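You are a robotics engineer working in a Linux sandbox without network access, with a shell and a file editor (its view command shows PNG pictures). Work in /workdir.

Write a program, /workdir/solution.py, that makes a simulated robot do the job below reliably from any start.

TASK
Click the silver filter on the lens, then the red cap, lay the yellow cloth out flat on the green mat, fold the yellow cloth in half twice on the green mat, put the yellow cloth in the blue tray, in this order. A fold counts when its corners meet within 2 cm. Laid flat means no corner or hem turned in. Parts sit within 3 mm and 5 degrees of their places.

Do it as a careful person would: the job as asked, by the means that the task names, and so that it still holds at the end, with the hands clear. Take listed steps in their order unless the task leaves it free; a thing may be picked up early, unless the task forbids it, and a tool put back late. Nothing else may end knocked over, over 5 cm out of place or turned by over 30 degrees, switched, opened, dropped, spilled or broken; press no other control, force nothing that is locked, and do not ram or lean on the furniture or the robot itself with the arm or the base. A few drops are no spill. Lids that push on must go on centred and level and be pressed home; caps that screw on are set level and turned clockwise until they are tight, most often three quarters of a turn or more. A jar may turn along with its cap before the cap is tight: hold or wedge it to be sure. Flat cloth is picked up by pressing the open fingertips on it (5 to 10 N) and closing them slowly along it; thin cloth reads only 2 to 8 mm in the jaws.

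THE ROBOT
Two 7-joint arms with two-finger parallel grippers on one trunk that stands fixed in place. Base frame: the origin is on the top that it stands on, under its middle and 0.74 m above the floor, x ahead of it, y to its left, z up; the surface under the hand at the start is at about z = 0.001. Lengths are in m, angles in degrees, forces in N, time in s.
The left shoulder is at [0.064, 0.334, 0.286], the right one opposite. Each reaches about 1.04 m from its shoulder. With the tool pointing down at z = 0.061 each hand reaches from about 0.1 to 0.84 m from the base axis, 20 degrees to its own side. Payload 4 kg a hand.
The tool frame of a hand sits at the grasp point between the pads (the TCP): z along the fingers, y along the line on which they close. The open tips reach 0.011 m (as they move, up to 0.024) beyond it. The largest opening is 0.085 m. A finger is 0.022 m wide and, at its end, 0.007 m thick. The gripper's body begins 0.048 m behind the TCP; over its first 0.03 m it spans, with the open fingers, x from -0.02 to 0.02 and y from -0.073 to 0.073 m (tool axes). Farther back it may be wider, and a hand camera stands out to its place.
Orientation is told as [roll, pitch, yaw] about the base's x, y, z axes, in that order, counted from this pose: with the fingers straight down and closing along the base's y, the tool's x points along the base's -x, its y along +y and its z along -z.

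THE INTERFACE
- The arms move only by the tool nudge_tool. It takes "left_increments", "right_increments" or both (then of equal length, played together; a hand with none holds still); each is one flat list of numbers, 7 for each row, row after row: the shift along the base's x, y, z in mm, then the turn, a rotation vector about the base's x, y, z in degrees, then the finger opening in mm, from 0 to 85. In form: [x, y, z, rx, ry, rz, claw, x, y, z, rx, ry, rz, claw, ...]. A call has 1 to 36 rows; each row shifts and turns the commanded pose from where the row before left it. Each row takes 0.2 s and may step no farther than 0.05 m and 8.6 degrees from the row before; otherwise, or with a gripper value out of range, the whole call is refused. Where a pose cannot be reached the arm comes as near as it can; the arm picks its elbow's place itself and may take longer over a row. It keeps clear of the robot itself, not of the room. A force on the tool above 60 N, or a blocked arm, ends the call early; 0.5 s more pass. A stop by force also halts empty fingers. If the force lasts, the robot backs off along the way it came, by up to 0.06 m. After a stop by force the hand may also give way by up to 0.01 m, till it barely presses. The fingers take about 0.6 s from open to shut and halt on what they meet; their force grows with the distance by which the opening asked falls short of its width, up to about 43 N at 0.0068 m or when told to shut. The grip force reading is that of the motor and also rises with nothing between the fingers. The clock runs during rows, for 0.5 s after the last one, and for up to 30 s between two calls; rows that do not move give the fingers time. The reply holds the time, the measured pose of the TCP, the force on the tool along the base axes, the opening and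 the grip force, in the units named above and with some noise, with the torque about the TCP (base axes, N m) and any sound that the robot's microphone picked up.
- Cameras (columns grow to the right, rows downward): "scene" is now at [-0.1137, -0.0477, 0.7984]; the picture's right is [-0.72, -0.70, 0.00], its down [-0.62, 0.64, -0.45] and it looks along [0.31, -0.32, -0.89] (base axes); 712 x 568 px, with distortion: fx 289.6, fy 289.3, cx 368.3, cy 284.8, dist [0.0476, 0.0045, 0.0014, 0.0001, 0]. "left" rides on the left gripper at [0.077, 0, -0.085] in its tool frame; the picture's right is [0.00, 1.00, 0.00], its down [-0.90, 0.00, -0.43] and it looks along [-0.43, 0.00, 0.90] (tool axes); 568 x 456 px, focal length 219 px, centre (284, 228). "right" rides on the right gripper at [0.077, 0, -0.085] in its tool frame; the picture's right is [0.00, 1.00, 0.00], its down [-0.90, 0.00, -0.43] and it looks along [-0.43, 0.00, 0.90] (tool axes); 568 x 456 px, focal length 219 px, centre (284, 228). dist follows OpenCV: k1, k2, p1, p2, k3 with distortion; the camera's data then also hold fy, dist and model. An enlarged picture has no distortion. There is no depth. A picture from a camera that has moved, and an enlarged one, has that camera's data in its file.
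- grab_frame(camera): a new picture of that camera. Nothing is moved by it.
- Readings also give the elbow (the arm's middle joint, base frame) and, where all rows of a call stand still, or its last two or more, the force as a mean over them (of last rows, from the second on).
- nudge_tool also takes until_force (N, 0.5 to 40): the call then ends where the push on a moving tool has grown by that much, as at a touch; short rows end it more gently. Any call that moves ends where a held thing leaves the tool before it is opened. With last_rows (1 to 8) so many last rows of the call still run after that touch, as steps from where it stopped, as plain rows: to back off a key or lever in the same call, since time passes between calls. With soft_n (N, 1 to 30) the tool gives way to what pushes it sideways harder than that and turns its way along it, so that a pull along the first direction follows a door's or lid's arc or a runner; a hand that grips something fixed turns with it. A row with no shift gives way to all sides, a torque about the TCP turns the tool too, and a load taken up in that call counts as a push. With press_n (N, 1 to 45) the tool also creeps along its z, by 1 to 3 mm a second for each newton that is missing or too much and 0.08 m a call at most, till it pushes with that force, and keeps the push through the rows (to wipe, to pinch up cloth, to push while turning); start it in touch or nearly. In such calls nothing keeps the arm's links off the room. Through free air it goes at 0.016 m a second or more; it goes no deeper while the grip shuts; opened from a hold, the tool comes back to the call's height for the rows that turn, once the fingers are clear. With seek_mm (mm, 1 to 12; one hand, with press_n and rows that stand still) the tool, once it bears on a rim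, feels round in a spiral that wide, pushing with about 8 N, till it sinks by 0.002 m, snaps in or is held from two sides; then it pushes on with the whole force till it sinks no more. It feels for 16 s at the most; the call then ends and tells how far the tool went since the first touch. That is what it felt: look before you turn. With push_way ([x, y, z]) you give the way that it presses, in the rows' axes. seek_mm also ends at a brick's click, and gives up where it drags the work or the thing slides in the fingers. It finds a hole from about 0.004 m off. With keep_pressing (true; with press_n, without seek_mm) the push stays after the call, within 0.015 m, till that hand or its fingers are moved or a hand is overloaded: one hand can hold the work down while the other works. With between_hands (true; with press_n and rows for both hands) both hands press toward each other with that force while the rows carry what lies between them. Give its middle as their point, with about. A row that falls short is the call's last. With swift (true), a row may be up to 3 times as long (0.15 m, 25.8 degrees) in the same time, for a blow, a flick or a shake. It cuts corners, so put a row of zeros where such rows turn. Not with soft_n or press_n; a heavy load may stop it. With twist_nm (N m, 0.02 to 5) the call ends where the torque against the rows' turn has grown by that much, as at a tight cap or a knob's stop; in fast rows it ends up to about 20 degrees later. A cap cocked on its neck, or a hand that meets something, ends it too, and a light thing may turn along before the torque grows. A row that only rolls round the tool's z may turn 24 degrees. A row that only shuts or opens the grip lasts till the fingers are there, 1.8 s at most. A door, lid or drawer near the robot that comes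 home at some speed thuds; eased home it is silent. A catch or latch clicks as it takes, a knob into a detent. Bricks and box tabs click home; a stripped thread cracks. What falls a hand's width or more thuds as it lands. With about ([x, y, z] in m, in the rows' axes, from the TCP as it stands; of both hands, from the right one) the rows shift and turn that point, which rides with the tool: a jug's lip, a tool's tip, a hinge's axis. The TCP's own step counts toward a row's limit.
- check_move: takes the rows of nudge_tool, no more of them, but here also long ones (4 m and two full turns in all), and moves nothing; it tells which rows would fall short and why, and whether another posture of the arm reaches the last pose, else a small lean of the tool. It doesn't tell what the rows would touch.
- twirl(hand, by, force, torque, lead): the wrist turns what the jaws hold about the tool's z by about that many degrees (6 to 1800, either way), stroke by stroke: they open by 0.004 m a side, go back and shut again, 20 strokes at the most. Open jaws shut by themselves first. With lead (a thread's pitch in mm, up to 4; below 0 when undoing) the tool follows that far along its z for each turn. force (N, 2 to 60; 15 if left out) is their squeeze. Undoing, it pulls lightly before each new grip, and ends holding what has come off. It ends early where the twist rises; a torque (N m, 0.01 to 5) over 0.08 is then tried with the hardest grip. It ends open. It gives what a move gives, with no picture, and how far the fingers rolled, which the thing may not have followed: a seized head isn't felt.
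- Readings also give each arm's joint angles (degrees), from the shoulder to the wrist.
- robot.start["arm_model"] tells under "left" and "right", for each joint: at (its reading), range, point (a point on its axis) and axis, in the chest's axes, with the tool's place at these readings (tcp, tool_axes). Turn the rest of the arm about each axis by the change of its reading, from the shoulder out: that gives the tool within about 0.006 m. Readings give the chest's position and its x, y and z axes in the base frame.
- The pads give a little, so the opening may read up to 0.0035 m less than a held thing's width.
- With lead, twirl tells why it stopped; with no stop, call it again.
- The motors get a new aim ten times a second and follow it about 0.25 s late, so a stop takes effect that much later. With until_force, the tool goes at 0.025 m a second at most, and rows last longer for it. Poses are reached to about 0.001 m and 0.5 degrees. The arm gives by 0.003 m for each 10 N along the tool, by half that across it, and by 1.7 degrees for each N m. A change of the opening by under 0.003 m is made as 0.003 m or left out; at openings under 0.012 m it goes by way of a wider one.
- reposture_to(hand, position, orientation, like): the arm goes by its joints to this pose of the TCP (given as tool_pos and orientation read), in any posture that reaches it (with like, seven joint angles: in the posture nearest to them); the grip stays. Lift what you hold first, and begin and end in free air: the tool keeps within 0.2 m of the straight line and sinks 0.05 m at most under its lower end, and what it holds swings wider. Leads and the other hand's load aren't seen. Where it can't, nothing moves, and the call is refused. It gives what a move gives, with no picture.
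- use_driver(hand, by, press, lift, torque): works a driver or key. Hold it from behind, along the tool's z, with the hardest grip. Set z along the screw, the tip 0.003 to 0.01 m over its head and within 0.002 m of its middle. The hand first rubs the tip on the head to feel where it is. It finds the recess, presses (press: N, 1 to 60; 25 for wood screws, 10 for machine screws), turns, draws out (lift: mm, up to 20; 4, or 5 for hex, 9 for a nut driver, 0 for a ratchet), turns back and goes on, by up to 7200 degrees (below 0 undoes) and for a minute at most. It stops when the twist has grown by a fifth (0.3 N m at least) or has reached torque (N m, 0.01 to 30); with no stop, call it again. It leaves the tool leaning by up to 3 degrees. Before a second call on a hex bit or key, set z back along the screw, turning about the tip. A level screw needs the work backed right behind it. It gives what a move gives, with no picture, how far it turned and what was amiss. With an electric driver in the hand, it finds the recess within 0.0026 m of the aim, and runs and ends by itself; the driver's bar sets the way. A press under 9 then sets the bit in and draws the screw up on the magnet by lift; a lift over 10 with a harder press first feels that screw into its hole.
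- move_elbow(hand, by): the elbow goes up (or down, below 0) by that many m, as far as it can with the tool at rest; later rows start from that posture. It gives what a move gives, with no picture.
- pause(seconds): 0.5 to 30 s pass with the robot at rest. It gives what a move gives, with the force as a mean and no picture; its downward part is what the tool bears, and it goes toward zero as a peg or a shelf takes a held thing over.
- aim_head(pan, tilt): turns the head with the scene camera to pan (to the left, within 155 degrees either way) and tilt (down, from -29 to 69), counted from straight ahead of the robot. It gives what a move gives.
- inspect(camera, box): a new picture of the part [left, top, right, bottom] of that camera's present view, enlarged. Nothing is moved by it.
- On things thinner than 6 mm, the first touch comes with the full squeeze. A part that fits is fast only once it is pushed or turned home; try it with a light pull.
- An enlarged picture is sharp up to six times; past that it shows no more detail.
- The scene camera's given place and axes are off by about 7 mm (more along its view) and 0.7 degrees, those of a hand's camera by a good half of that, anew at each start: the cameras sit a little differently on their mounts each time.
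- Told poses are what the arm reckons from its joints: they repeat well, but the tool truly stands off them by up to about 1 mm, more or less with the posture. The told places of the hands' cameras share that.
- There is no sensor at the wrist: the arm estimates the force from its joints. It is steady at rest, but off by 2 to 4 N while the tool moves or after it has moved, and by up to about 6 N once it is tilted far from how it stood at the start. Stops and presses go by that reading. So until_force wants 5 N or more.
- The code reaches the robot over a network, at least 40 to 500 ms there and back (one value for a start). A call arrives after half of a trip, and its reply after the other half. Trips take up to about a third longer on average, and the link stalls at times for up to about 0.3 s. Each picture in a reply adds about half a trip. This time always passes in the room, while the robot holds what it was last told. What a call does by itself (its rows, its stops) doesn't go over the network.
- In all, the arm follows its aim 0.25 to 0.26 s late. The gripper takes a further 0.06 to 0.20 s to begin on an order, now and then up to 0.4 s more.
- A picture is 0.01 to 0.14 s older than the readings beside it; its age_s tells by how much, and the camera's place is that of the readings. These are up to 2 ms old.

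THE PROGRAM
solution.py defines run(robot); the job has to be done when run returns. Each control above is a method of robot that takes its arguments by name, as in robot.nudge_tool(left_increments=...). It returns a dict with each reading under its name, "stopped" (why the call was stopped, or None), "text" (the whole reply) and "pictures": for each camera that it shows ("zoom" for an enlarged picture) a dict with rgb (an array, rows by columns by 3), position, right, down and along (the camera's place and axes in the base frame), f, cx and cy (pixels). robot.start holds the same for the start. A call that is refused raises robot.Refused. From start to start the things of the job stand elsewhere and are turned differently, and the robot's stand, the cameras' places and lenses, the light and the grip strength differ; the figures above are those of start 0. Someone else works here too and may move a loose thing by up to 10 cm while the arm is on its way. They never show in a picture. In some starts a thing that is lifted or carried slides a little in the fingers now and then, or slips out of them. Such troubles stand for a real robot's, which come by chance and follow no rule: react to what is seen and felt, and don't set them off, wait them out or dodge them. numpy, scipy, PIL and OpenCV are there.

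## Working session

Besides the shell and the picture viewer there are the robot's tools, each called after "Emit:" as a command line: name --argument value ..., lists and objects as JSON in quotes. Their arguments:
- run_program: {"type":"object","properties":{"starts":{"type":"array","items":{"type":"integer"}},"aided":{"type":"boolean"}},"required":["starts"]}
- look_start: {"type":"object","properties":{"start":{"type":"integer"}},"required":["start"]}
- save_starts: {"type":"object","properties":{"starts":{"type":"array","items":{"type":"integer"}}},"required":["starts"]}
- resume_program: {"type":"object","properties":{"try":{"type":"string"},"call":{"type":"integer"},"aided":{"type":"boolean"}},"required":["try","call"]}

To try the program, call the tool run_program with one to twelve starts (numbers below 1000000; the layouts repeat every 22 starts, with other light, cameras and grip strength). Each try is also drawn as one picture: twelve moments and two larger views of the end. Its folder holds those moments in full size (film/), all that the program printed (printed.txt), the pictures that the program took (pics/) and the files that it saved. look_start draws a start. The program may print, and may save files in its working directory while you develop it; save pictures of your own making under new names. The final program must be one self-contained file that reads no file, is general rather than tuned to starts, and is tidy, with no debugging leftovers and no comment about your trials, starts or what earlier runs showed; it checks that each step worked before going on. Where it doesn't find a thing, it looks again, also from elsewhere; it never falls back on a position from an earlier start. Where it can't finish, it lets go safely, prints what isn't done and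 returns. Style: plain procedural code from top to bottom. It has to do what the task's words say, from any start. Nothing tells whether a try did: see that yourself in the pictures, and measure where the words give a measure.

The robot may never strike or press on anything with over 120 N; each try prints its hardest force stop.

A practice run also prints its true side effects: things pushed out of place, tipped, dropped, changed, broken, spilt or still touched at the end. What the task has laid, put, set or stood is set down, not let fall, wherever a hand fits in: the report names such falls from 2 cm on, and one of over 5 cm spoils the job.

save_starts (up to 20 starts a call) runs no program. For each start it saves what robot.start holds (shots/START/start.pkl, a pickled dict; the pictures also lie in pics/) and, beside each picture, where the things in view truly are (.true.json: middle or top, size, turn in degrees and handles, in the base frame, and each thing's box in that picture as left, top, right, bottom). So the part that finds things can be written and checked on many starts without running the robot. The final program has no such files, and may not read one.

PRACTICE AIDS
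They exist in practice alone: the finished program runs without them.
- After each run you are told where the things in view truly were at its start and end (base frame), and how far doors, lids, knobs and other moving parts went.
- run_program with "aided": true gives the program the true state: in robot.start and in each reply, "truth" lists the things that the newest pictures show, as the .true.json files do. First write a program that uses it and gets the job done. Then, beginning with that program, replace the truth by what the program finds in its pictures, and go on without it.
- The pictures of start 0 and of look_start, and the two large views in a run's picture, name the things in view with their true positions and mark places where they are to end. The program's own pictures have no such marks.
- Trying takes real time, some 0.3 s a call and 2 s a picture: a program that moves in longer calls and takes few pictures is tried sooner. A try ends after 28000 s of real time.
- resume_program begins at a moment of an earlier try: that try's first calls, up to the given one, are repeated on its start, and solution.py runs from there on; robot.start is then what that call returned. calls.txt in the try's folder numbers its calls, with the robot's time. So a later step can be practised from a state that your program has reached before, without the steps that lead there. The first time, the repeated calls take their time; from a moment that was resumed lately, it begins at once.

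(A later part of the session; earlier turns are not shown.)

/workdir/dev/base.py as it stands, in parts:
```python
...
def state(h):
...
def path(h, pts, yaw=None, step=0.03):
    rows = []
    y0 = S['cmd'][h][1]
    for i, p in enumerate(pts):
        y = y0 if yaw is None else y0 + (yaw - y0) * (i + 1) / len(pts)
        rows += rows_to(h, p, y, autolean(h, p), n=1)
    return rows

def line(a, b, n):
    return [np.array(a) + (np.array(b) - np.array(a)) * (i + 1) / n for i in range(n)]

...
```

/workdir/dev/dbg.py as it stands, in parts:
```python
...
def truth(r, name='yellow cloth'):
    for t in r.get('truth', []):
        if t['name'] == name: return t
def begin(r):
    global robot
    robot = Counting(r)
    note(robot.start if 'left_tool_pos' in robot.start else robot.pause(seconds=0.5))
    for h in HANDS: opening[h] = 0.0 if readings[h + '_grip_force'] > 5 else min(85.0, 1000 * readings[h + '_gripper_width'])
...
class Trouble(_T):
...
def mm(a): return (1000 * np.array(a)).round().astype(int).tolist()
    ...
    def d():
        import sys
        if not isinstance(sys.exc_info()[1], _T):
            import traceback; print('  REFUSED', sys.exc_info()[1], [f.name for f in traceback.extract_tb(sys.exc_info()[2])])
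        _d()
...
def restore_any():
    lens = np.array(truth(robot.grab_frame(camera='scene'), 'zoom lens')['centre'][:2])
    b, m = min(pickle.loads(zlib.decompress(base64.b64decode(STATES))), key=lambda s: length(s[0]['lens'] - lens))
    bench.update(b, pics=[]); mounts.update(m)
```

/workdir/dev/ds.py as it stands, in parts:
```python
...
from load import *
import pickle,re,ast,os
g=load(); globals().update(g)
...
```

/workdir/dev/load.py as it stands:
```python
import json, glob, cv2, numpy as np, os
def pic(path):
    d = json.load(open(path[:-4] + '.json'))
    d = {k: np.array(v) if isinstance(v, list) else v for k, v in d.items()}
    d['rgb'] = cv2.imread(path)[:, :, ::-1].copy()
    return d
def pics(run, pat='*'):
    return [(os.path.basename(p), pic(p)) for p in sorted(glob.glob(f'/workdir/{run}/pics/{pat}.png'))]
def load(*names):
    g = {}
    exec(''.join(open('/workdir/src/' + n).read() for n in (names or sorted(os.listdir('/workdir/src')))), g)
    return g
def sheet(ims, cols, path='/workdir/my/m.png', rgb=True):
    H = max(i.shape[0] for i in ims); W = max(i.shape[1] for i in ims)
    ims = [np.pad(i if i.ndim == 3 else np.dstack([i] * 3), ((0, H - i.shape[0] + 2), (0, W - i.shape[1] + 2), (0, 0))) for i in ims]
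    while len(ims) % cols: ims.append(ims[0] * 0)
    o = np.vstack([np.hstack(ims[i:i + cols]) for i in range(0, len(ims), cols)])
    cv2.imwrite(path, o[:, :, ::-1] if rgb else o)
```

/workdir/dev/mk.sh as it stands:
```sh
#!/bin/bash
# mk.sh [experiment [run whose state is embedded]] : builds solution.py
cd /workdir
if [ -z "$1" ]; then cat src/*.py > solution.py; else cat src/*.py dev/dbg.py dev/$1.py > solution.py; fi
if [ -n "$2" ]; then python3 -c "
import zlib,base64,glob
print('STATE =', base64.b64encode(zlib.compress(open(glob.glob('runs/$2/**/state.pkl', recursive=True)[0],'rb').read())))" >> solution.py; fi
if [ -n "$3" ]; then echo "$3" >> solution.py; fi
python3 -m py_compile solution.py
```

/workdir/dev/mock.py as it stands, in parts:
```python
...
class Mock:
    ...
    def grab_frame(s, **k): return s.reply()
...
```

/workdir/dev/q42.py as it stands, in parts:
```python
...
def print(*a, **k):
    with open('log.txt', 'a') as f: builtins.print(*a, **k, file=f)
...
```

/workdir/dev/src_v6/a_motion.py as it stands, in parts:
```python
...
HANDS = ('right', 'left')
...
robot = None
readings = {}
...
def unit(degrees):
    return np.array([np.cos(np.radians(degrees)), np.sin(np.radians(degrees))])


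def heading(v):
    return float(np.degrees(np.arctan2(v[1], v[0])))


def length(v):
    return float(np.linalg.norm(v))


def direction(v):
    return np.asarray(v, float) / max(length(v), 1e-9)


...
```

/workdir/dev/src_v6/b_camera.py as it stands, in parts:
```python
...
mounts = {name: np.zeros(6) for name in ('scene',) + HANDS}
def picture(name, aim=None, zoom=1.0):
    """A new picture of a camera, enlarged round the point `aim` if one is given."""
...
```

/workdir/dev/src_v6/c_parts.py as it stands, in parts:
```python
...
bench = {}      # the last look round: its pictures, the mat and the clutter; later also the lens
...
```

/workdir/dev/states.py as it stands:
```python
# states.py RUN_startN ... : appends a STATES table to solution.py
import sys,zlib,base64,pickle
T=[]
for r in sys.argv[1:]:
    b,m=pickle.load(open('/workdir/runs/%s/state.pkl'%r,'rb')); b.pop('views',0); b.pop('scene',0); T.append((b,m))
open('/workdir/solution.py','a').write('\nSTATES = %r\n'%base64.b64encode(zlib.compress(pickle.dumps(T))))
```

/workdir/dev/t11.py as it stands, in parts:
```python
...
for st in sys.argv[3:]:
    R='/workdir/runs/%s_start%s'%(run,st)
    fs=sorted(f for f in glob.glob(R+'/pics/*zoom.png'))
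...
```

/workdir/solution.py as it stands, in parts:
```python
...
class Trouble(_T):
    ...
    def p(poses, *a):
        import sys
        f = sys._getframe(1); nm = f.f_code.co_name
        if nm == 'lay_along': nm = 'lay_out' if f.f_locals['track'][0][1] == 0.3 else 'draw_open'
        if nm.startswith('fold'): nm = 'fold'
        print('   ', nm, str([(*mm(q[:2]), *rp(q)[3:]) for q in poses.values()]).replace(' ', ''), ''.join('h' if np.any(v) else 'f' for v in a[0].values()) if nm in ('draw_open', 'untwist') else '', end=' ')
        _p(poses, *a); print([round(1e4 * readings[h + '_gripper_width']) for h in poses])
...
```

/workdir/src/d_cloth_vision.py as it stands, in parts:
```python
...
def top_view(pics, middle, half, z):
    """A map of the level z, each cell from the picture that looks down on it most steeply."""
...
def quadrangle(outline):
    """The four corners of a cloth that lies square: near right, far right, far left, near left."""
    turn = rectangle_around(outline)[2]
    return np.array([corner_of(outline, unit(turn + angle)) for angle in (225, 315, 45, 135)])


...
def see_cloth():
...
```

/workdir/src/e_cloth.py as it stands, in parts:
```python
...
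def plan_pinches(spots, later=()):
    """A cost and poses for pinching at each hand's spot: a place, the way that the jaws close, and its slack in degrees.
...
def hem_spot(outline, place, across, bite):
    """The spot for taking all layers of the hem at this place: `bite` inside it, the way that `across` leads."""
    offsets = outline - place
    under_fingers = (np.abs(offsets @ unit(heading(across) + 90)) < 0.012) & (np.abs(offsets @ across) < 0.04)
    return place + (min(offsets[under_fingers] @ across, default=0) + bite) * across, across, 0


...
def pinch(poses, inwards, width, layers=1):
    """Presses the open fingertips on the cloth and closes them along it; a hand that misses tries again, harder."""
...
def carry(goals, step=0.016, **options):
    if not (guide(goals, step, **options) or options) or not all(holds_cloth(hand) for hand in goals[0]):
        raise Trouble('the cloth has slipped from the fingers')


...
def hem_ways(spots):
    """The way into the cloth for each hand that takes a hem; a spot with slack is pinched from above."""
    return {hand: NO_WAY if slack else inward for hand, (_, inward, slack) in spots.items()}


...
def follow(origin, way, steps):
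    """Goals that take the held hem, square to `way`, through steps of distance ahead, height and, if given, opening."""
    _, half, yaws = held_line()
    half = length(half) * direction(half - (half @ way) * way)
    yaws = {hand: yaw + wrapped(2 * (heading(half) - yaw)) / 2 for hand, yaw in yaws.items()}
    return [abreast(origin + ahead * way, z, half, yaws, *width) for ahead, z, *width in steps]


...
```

View /workdir/my/m.png

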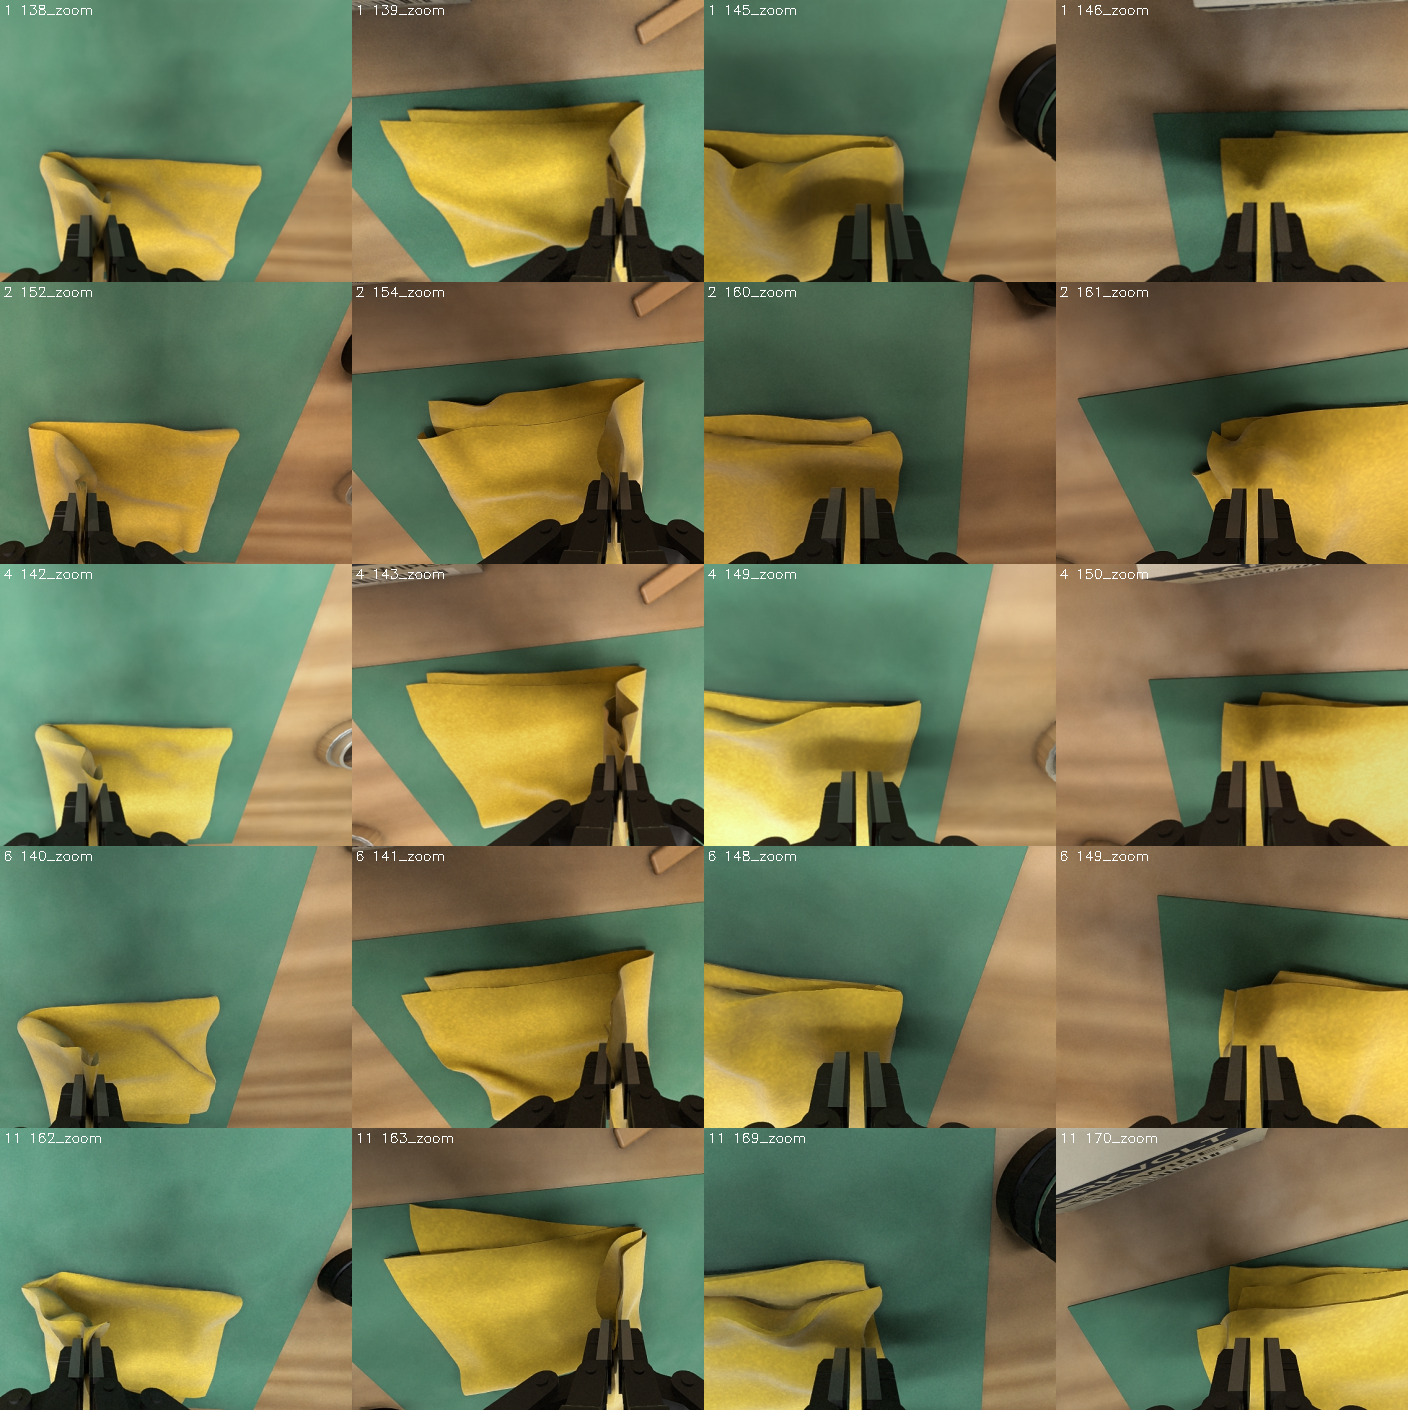

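```bash
cd /workdir; cat > dev/q43.py <<'EOF'
def free(tag):
    t = truth(robot.grab_frame(camera='scene'))
    if not t: return print(tag, None, end=' ')
    E = np.array(t['own_corners'])[IDX]
    print('%s:y%d z%d,%d(%d,%d)' % (tag, 1000 * (E[1, :2] - ORIGIN) @ WAY, *mm(E[:2, 2]), 1000 * (E[1, :2] - E[0, :2]) @ WAY, 1000 * (E[1, 0] - E[0, 0])), end=' ')
def order_corners():
    global IDX, WAY
    C = np.array(truth(robot.grab_frame(camera='scene'))['own_corners']); WAY = np.array([0, np.sign(bench['tray'][1] - bench['lane'])])
    k = np.argsort(-C[:, :2] @ WAY); a = sorted(k[:2], key=lambda i: C[i, 2]); other_end = lambda i: [j for j in k[2:] if (j - i) % 2][0]
    IDX = [a[1], a[0], other_end(a[0]), other_end(a[1])]
BACK = [(-130, 345), (-110, 305), (-20, 290)]
TRACKS = [('J0', [[(-150, 200), (50, 298)], [(0, 310)], [(-90, 285), (-250, 185)]], 0.016),
          ('base', [[(-100, 300), (0, 340)], [(-5, 290), (-90, 247), (-233, 170)]], 0.016),
          ('Jhigh', [BACK + [(50, 298)], [(0, 315)], [(-90, 285), (-250, 185)]], 0.016),
          ('Jlow', [BACK + [(55, 285)], [(-20, 285), (-120, 255), (-260, 185)]], 0.016),
          ('Jfast', [BACK + [(50, 298)], [(0, 308), (-90, 280), (-250, 185)]], 0.048),
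          ('deep', [[(-100, 300), (0, 340)], [(-8, 230), (-120, 200), (-233, 160)]], 0.016),
          ('basefast', [[(-100, 300), (0, 340)], [(-5, 290), (-90, 247), (-233, 170)]], 0.048),
          ('noswing', [[(-100, 280), (-10, 312)], [(-5, 290), (-90, 247), (-233, 170)]], 0.016)]
def run(r):
    global ORIGIN, WAY
    begin(r); restore_any()
    outline = see_cloth(); order_corners()
    side = np.sign(bench['lane'] - bench['tray'][1])
    near, far = quadrangle(outline)[[3, 2] if side > 0 else [0, 1]]
    origin, span, along = (near + far) / 2, length(far - near), direction(far - near)
    way = side * unit(heading(along) + 90); ORIGIN, WAY = origin, way; free('strip')
    spots = {hand: hem_spot(outline, origin + sign * 0.06 * along, -way, 0.046) for hand, sign in zip(HANDS, (-1, 1))}
    cost, poses = plan_pinches(spots)
    pinch(poses, hem_ways(spots), 54, 2); print([readings[h + '_gripper_width'] for h in HANDS])
    carry(follow(origin, way, [(-0.08, 0.03)]))
    for name, parts, step in TRACKS:
        print(name.ljust(8), end=' ')
        for i, part in enumerate(parts):
            carry(follow(origin, way, np.array(part) / 1000), step if i else 0.02); free('%d,%d' % part[-1])
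        carry(follow(origin, way, [(-0.225, 0.135), (-0.15, 0.105)])); free('back'); print([readings[h + '_gripper_width'] for h in HANDS])
        picture('left', [*(origin + [0.07, -0.05]), 0], 1.5)
EOF
dev/mk.sh q43; python3 dev/states.py 108_start10 108_start6 116_start6 116_start1
```

```text
(no output)
```

Emit:
resume_program --try "108_start6" --call 96 --aided true

```text
start 6: the program ran to its end; ended at 456 s after 75 calls; force stops 0; side effects: lens cloth is still touched; picture: runs/117_start6/film.png
truly, at the start (base frame, m): zoom lens middle [0.15, -0.025, 0.033], turned -154.0 degrees; silver filter middle [0.165, -0.125, 0.011], turned -53.0 degrees; red cap middle [0.01, -0.111, 0.007], turned 166.0 degrees; yellow cloth middle [0.193, -0.4, 0.012], its own corners [[0.049, -0.47, 0.015], [0.188, -0.614, 0.003], [0.277, -0.311, 0.003], [0.269, -0.208, 0.011]], 43% lying open; green mat top [0.228, -0.43, 0.002], turned 90.0 degrees; lens tray top [0.104, -0.839, 0.004], turned -91.0 degrees; white stock carton middle [0.558, -0.6, 0.038], turned -84.0 degrees; dusting brush middle [0.549, -0.481, 0.004], turned -65.0 degrees; white stock carton middle [0.57, -0.678, 0.038], turned -93.0 degrees; dust blower middle [0.568, -0.37, 0.063], turned 90.0 degrees; white stock carton middle [0.558, -0.756, 0.038], turned -88.0 degrees; white stock carton middle [0.563, -0.24, 0.03], turned -86.0 degrees; white stock carton middle [0.57, -0.834, 0.038], turned -99.0 degrees
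truly, at the end (base frame, m): zoom lens middle [0.15, -0.025, 0.033], turned -154.0 degrees; silver filter middle [0.165, -0.125, 0.011], turned -53.0 degrees; red cap middle [0.01, -0.111, 0.007], turned 166.0 degrees; yellow cloth middle [0.378, -0.329, 0.03], its own corners [[0.47, -0.202, 0.003], [0.468, -0.213, 0.003], [0.451, -0.331, 0.105], [0.449, -0.342, 0.096]], 30% lying open; green mat top [0.228, -0.43, 0.002], turned 90.0 degrees; lens tray top [0.104, -0.839, 0.004], turned -91.0 degrees; dust blower middle [0.568, -0.37, 0.063], turned 90.0 degrees; white stock carton middle [0.563, -0.24, 0.03], turned -86.0 degrees; dusting brush middle [0.549, -0.481, 0.004], turned -65.0 degrees; white stock carton middle [0.558, -0.6, 0.038], turned -84.0 degrees; white stock carton middle [0.57, -0.678, 0.038], turned -93.0 degrees; white stock carton middle [0.558, -0.756, 0.038], turned -88.0 degrees
strip:y-348 z5,3(1,4) [0.0099, 0.0081]
J0       50,298:y-21 z5,3(1,4) 0,310:y-20 z4,3(2,4) -250,185:y-24 z3,4(7,0) back:y-24 z3,4(7,0) [0.0084, 0.0072]
base     0,340:y1 z10,4(2,-2) -233,170:y7 z6,6(22,-5) back:y7 z6,6(22,-5) [0.0084, 0.0072]
Jhigh    50,298:y-36 z3,3(6,3) 0,315:y-37 z3,3(5,3) -250,185:y-38 z3,5(18,4) back:y-38 z3,5(19,4) [0.0084, 0.0072]
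Jlow     55,285:y-53 z10,4(-2,5) -260,185:y-43 z3,3(8,4) back:y-43 z3,3(8,4) [0.0084, 0.0072]
Jfast    50,298:y-32 z5,4(19,10) -250,185:y-38 z3,3(7,4) back:y-38 z3,3(7,4) [0.0084, 0.0072]
deep     0,340:y-5 z11,5(3,1) -233,160:y2 z4,6(18,4) back:y2 z4,6(18,4) [0.0084, 0.0072]
basefast 0,340:y-9 z12,5(5,1) -233,170:y-3 z3,3(10,2) back:y-3 z3,3(10,2) [0.0035, 0.0072]
noswing  -10,312:y-3 z3,3(11,2) -233,170:y-2 z3,3(11,1) back:y-2 z3,3(11,1) [0.0035, 0.0072]
```

```bash
cd /workdir; python3 dev/fs.py 116 1; for s in 0 2 11 20 21; do grep -h "see_cloth" runs/116_start$s/log.txt | grep "a0.9\|a1.0\|a0.5[0-3]\|a0.49" | cut -c1-150; echo; done; cat dev/t10.py | head -30
```

```text
0  hand -24,26 [24,27]tries3 | l -23,1,17 -11,13,4 | s -5,1,14 -7,9,3 
1  hand -24,29 [27,27]tries1 | l -8,-2,11 -16,6,18 | s -6,-2,3 -2,2,3 
2  hand -23,28 [27,24]tries1 | l -8,-2,14 -25,11,40 | s -4,-2,11 -7,10,23 
4  hand -23,23 [29,26]tries1 | l 0,-2,4 -22,1,17 | s 0,-2,3 0,-1,5 
6  hand -24,26 [23,23]tries1 | l 0,-1,3 -23,5,18 | s 0,-1,3 0,2,3 
8  hand -23,28 [24,24]tries1 | l 0,1,5 -20,5,19 | s 0,0,3 4,3,3 
11 hand -25,30 [27,20]tries1 | l -14,6,15 0,-1,3 | s 0,18,5 0,1,3 
12 hand -23,32 [28,24]tries1 | l -2,0,8 -13,6,17 | s -1,0,3 3,2,3 
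15 hand -23,25 [28,24]tries1 | l 3,-3,3 -22,2,17 | s 6,-3,3 0,1,6 
20 hand -23,29 [20,20]tries1 | l -32,8,41 2,0,5 | s 0,-5,15 8,0,3 
21 hand -24,28 [25,27]tries1 | l -10,5,16 -22,4,16 | s -6,-1,13 4,2,9 
  394 see_cloth #115 (a0.976,[356,342,335,337],(0.93,[[468,-528,18],[459,-192,4],[132,-179,8],[127,-514,12]]))
  456 see_cloth #137 (a0.949,[332,358,306,350],(0.9,[[128,-537,3],[147,-190,17],[419,-181,3],[442,-523,11]]))
  511 see_cloth #158 (a0.955,[331,353,322,357],(0.9,[[129,-536,3],[155,-180,17],[451,-190,3],[430,-534,7]]))
  569 see_cloth #180 (a0.937,[328,362,310,354],(0.88,[[450,-552,7],[449,-193,3],[173,-194,8],[149,-539,5]]))
  624 see_cloth #201 (a1.044,[350,358,348,355],(0.99,[[463,-540,7],[460,-191,3],[115,-181,4],[117,-533,11]]))
  see_cloth (a0.518,[139,356,178,360],(0.5,[[391,-546,14],[434,-197,5],[442,-200,3],[390,-538,3]]))

  316 see_cloth #93 (a0.996,[349,344,336,354],(0.97,[[116,-570,3],[125,-213,4],[462,-214,3],[457,-542,26]]))
  385 see_cloth #120 (a0.529,[172,352,170,360],(0.51,[[449,-559,11],[442,-209,3],[444,-213,4],[445,-546,23]]))

  220 see_cloth #70 (a0.970,[345,352,339,348],(0.95,[[116,-568,4],[464,-564,6],[462,-219,4],[118,-218,3]]))
  276 see_cloth #91 (a1.015,[350,352,352,345],(0.99,[[477,-569,3],[131,-563,17],[127,-218,17],[475,-214,6]]))
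  340 see_cloth #118 (a0.497,[168,351,166,364],(0.49,[[448,-554,5],[448,-571,3],[432,-220,3],[442,-218,6]]))

  207 see_cloth #68 (a1.009,[346,354,336,345],(0.98,[[114,-543,3],[462,-540,5],[460,-193,5],[119,-197,3]]))
  260 see_cloth #89 (a1.043,[349,348,350,347],(0.99,[[468,-548,5],[123,-538,16],[131,-192,18],[476,-199,9]]))
  322 see_cloth #116 (a0.526,[170,357,178,361],(0.51,[[438,-542,15],[446,-538,3],[449,-187,3],[450,-197,12]]))

  386 see_cloth #115 (a1.018,[342,351,351,334],(0.99,[[87,154,3],[94,-169,10],[435,-202,10],[441,152,1]]))
  454 see_cloth #139 (a1.014,[340,351,338,348],(0.97,[[72,181,3],[75,-157,9],[417,-173,3],[414,170,3]]))
  529 see_cloth #168 (a0.521,[170,350,175,360],(0.51,[[427,182,4],[421,-167,13],[433,-164,9],[422,184,4]]))

import sys; sys.path.insert(0,'/workdir/dev')
from load import *
import pickle
g=load(); globals().update(g)
# twice-folded top views on the mat, and in the tray
ims=[]
for run in sorted(glob.glob('runs/%s_*'%sys.argv[1]),key=lambda r:int(r.split('start')[1])):
    st=glob.glob(f'{run}/**/state.pkl',recursive=True)
    if not st: continue
    b,m=pickle.load(open(st[0],'rb')); mounts.update(m); bench.update(b)
    P=[dict(p,name=n[4:-4]) for n,p in pics(run) if n[4:-4] in ('right','left') and not n.startswith('000')]
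    P=[p for p in P if p['position'][2]>0.3]
    got=None
    for i,(a,c) in enumerate(zip(P,P[1:])):
        if abs(a['position'][1]-b['lane']-0.125)<0.02 and abs(c['position'][1]-b['lane']+0.095)<0.02 and abs(a['position'][0]-0.3)<0.02:
            O=cloth_outline([a,c],(0.3,b['lane']))
            if O is not None and 0.23<area_of(O)<0.3 and outside(b['mat'],O).max()<0.03:
                got=i; pts,v=top_view([a,c],O.mean(0),0.125,0.008); break
    if got is None: continue
    v=v.astype(np.uint8)[::-1].copy(); cv2.putText(v,run[14:],(3,14),0,0.45,(255,255,255)); ims.append(v)
    T=[p for p in P[got+2:] if abs(p['position'][1]-b['tray'][1]-0.075)<0.03]
    if len(T)>1: ims.append(top_view([T[1]],b['tray'][:2],0.125,0.008)[1].astype(np.uint8)[::-1])
    else: ims.append(v*0)
s=float(sys.argv[3]) if len(sys.argv)>3 else 1
sheet([cv2.resize(i,None,fx=s,fy=s,interpolation=cv2.INTER_AREA) for i in ims],int(sys.argv[2]))
```

```bash
cd /workdir; cat > dev/tv.py <<'EOF'
# tv.py RUN cols scale start:i,j,k ... : top views of the see_cloth looks (index from 0)
import sys; sys.path.insert(0,'/workdir/dev')
from load import *
import pickle
g=load(); globals().update(g)
ims=[]; s=float(sys.argv[3])
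for a in sys.argv[4:]:
    st,idx=a.split(':'); run='runs/%s_start%s'%(sys.argv[1],st)
    b,m=pickle.load(open(run+'/state.pkl','rb')); mounts.update(m); bench.update(b)
    P=[dict(p,name=n[4:-4]) for n,p in pics(run) if n[4:-4] in ('right','left') and not n.startswith('000')]
    P=[p for p in P if p['position'][2]>0.3][7:]
    pairs=[(a,c) for a,c in zip(P,P[1:]) if abs(a['position'][1]-b['lane']-0.125)<0.03 and abs(c['position'][1]-b['lane']+0.095)<0.03 and abs(a['position'][0]-0.3)<0.02]
    for i in (map(int,idx.split(',')) if idx else range(len(pairs))):
        pts,v=top_view(pairs[i],(0.27,b['lane']),0.25,0.004)
        v=cv2.resize(v.astype(np.uint8)[::-1].copy(),None,fx=s,fy=s,interpolation=cv2.INTER_AREA); cv2.putText(v,'%s:%d'%(st,i),(3,14),0,0.45,(255,255,255)); ims.append(v)
sheet(ims,int(sys.argv[2]))
EOF
cat dev/load.py; python3 dev/tv.py 116 5 0.6 0:3,4,5,6,7,8,9 2:3,4 11:2,3,4 20:2,3,4 21:5,6 4:2,3,4
```

```text
import json, glob, cv2, numpy as np, os
def pic(path):
    d = json.load(open(path[:-4] + '.json'))
    d = {k: np.array(v) if isinstance(v, list) else v for k, v in d.items()}
    d['rgb'] = cv2.imread(path)[:, :, ::-1].copy()
    return d
def pics(run, pat='*'):
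    return [(os.path.basename(p), pic(p)) for p in sorted(glob.glob(f'/workdir/{run}/pics/{pat}.png'))]
def load(*names):
    g = {}
    exec(''.join(open('/workdir/src/' + n).read() for n in (names or sorted(os.listdir('/workdir/src')))), g)
    return g
def sheet(ims, cols, path='/workdir/my/m.png', rgb=True):
    H = max(i.shape[0] for i in ims); W = max(i.shape[1] for i in ims)
    ims = [np.pad(i if i.ndim == 3 else np.dstack([i] * 3), ((0, H - i.shape[0] + 2), (0, W - i.shape[1] + 2), (0, 0))) for i in ims]
    while len(ims) % cols: ims.append(ims[0] * 0)
    o = np.vstack([np.hstack(ims[i:i + cols]) for i in range(0, len(ims), cols)])
    cv2.imwrite(path, o[:, :, ::-1] if rgb else o)
```

View /workdir/my/m.png

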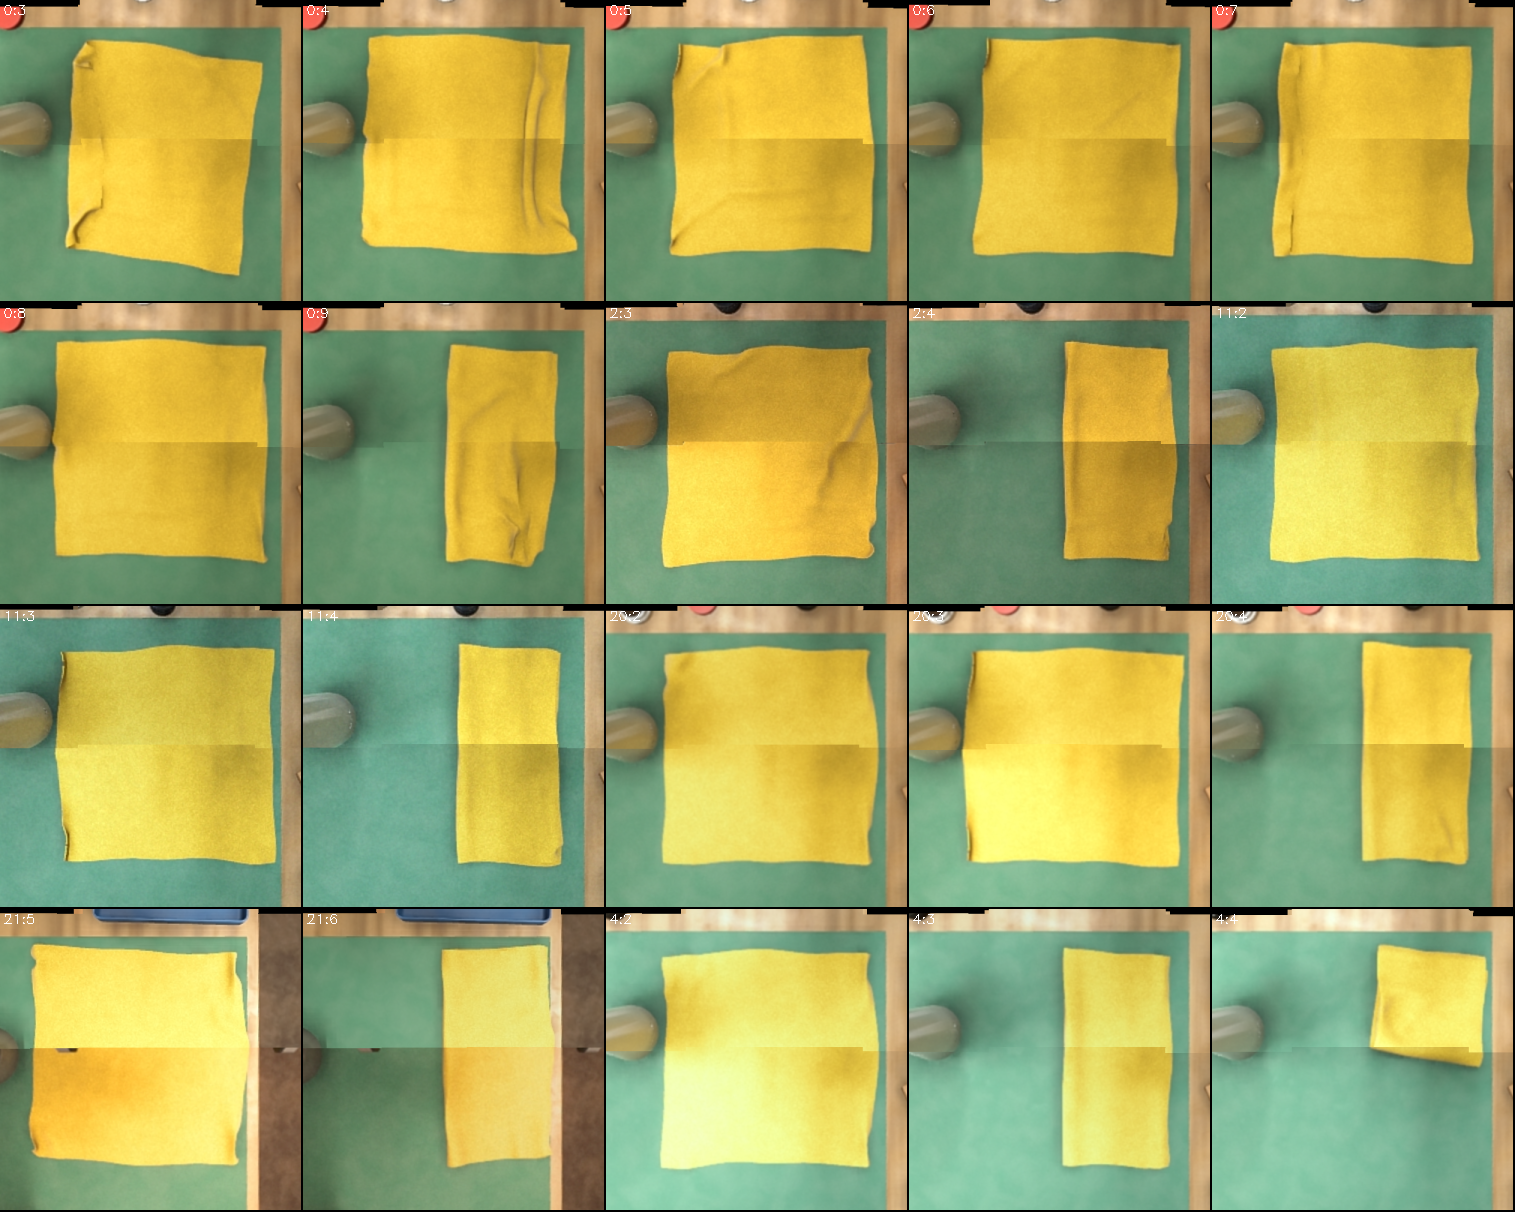

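```bash
cd /workdir; for s in 0 1 2 4 6 8 11 12 15 17 20 21; do grep -A1 "see_cloth #2[45] " runs/116_start$s/log.txt | tail -1 | cut -c1-120; done; python3 - <<'EOF'
import re
s=open('/workdir/dev/tv.py').read()
s=s.replace("        v=cv2.resize(","""        L=[l for l in open(run+'/log.txt') if re.match(r'\\s+(draw_open|lay_out|fold|untwist|into_tray) |.*see_cloth',l)]
        k=[j for j,l in enumerate(L) if 'see_cloth' in l]
        v=np.ascontiguousarray(v.astype(np.uint8))
        if i<len(k) and k[i]+1<len(L) and 'see_cloth' not in L[k[i]+1]:
            for q in re.findall(r'\\((-?\\d+),(-?\\d+),(-?\\d+),',L[k[i]+1]):
                c=np.array([int(q[0])-270+250,int(q[1])-1000*b['lane']+250]); d=22*unit(int(q[2])+90)
                cv2.line(v,tuple((c-d).astype(int)),tuple((c+d).astype(int)),(255,0,0),2)
        v=cv2.resize(""").replace("import pickle","import pickle,re")
open('/workdir/dev/tv.py','w').write(s)
EOF
python3 dev/tv.py 116 4 0.78 0:0,1,2 6:0 2:0,1,2 6:1 15:0,1,2,3 17:0,1 20:0,1
```

```text
    draw_open [(115,-459,88,1,21),(333,-293,106,0,0)] ff miss ['right'] [24, 37]
    draw_open [(77,-462,95,-2,21),(266,-266,114,0,0)] ff miss ['right'] [20, 27]
    draw_open [(96,-470,93,-1,21),(257,-253,118,0,0)] ff [24, 32]
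    draw_open [(200,-539,113,0,0),(276,-282,138,0,0)] ff miss ['right'] [19, 32]
    draw_open [(88,-463,96,-2,21),(231,-234,121,0,0)] ff miss ['right'] [23, 43]
    draw_open [(126,-480,87,1,18),(307,-277,118,0,0)] ff [21, 35]
    draw_open [(104,-523,102,-2,9),(231,-284,130,0,0)] ff [24, 41]
    draw_open [(141,-426,106,-6,23),(290,-201,124,0,0)] ff miss ['right'] [32, 36]
    draw_open [(156,-403,86,2,30),(337,-204,118,0,0)] ff miss ['right'] [24, 32]
    draw_open [(143,-448,92,-1,21),(342,-263,106,0,0)] ff [36, 36]
    draw_open [(144,-485,80,2,15),(359,-322,125,3,-5)] ff [23, 43]
    draw_open [(167,-228,187,-21,-3),(202,35,126,0,0)] ff miss ['left'] [60, 25]
```

View /workdir/my/m.png

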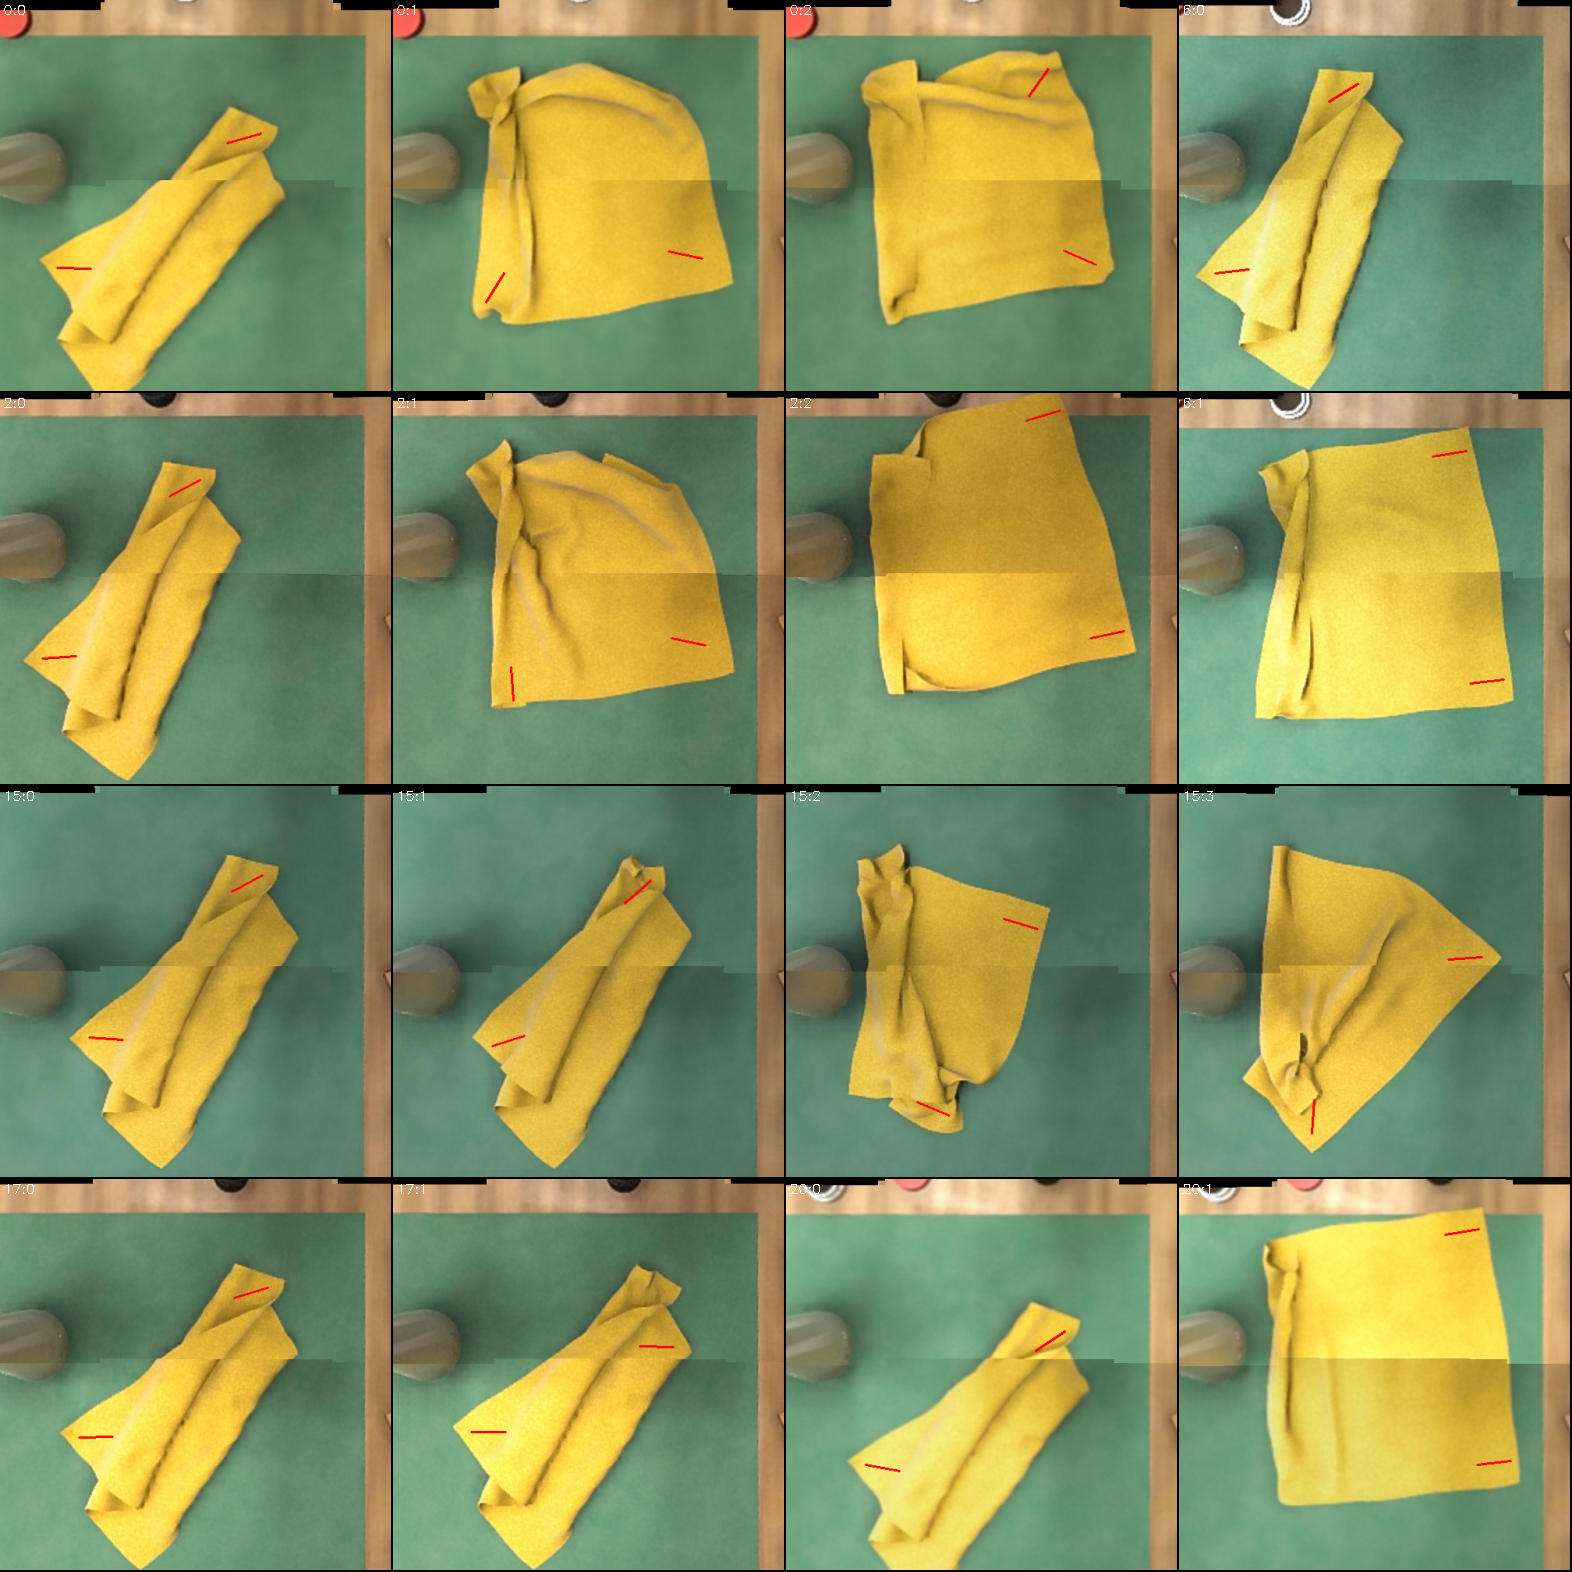

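```bash
cd /workdir; grep -v "\['hardest" runs/116_start21/log.txt | cut -c1-260 | head -14; sed -n 50,76p runs/116_start21/calls.txt | cut -c1-150; python3 dev/tv.py 116 4 0.7 21:0,1,2,3; cp my/m.png my/m2.png; python3 - <<'EOF'
import cv2
a=cv2.imread('/workdir/runs/116_start21/film.png'); print(a.shape); b=cv2.imread('/workdir/my/m2.png')
import numpy as np
a=cv2.resize(a,(b.shape[1],int(a.shape[0]*b.shape[1]/a.shape[1])),interpolation=cv2.INTER_AREA)
cv2.imwrite('/workdir/my/m.png',np.vstack([b,a]))
EOF
```

```text
  77 see_cloth #25 (a0.450,[141,313,199,345],(0.43,[[240,64,15],[51,131,3],[105,-181,3],[160,-269,11]]))
    draw_open [(167,-228,187,-21,-3),(202,35,126,0,0)] ff miss ['left'] [60, 25]
  TROUBLE 142 the cloth has slipped from the fingers [([0.125,-0.146,0.017,201,-3,-9],0.0025,33.8),([0.124,0.136,0.016,141,-2,7],0.0,27.1)]
  173 see_cloth #52 (a0.807,[220,288,348,348],(0.78,[[99,154,6],[438,66,6],[253,-192,3],[113,-189,35]]))
    draw_open [(401,51,158,0,0),(123,119,175,-12,1)] hh [32, 27]
   ! 204.0 ['the left forearm leant on something, up to 67 N', 'hardest press of base, trunk or arm so far: 65 N', 'stopped in row 25 (left hand): the arm was blocked (forearm on something outside); the commande
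  TROUBLE 204 the cloth has slipped from the fingers [([0.315,-0.152,0.225,90,0,0],0.0027,4.3),([0.31,0.135,0.224,89,0,0],0.0025,6.7)]
   ! 208.8 ['the left forearm leant on something, up to 8 N', 'hardest press of base, trunk or arm so far: 65 N']
  246 see_cloth #75 (a0.582,[239,348,164,354],(0.57,[[100,164,13],[102,-189,16],[254,-200,3],[118,97,3]]))
  TROUBLE 269 the cloth has been moved [([0.303,-0.173,0.072,286,0,0],0.048,0.1),([0.234,0.106,0.072,147,0,0],0.0485,0.1)]
  296 see_cloth #91 (a0.581,[241,347,165,355],(0.57,[[100,164,13],[102,-189,16],[254,-200,3],[118,97,3]]))
[32, 32]
  386 see_cloth #115 (a1.018,[342,351,351,334],(0.99,[[87,154,3],[94,-169,10],[435,-202,10],[441,152,1]]))
[27, 27]
50 172.7 s reposture_to
51 172.9 s grab_frame
52 174.3 s grab_frame
53 180.0 s reposture_to
54 187.1 s reposture_to
55 188.4 s nudge_tool
56 188.5 s grab_frame
57 191.7 s nudge_tool
58 194.6 s nudge_tool
59 196.7 s nudge_tool
60 198.2 s nudge_tool
61 204.0 s nudge_tool
62 208.8 s nudge_tool
63 210.6 s nudge_tool
64 212.1 s nudge_tool
65 214.4 s nudge_tool
66 214.5 s grab_frame
67 224.6 s reposture_to
68 225.9 s nudge_tool
69 232.9 s reposture_to
70 233.1 s grab_frame
71 235.0 s reposture_to
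72 236.5 s nudge_tool
73 245.9 s reposture_to
74 246.1 s grab_frame
75 247.6 s grab_frame
76 261.5 s reposture_to
(1000, 1280, 3)
```

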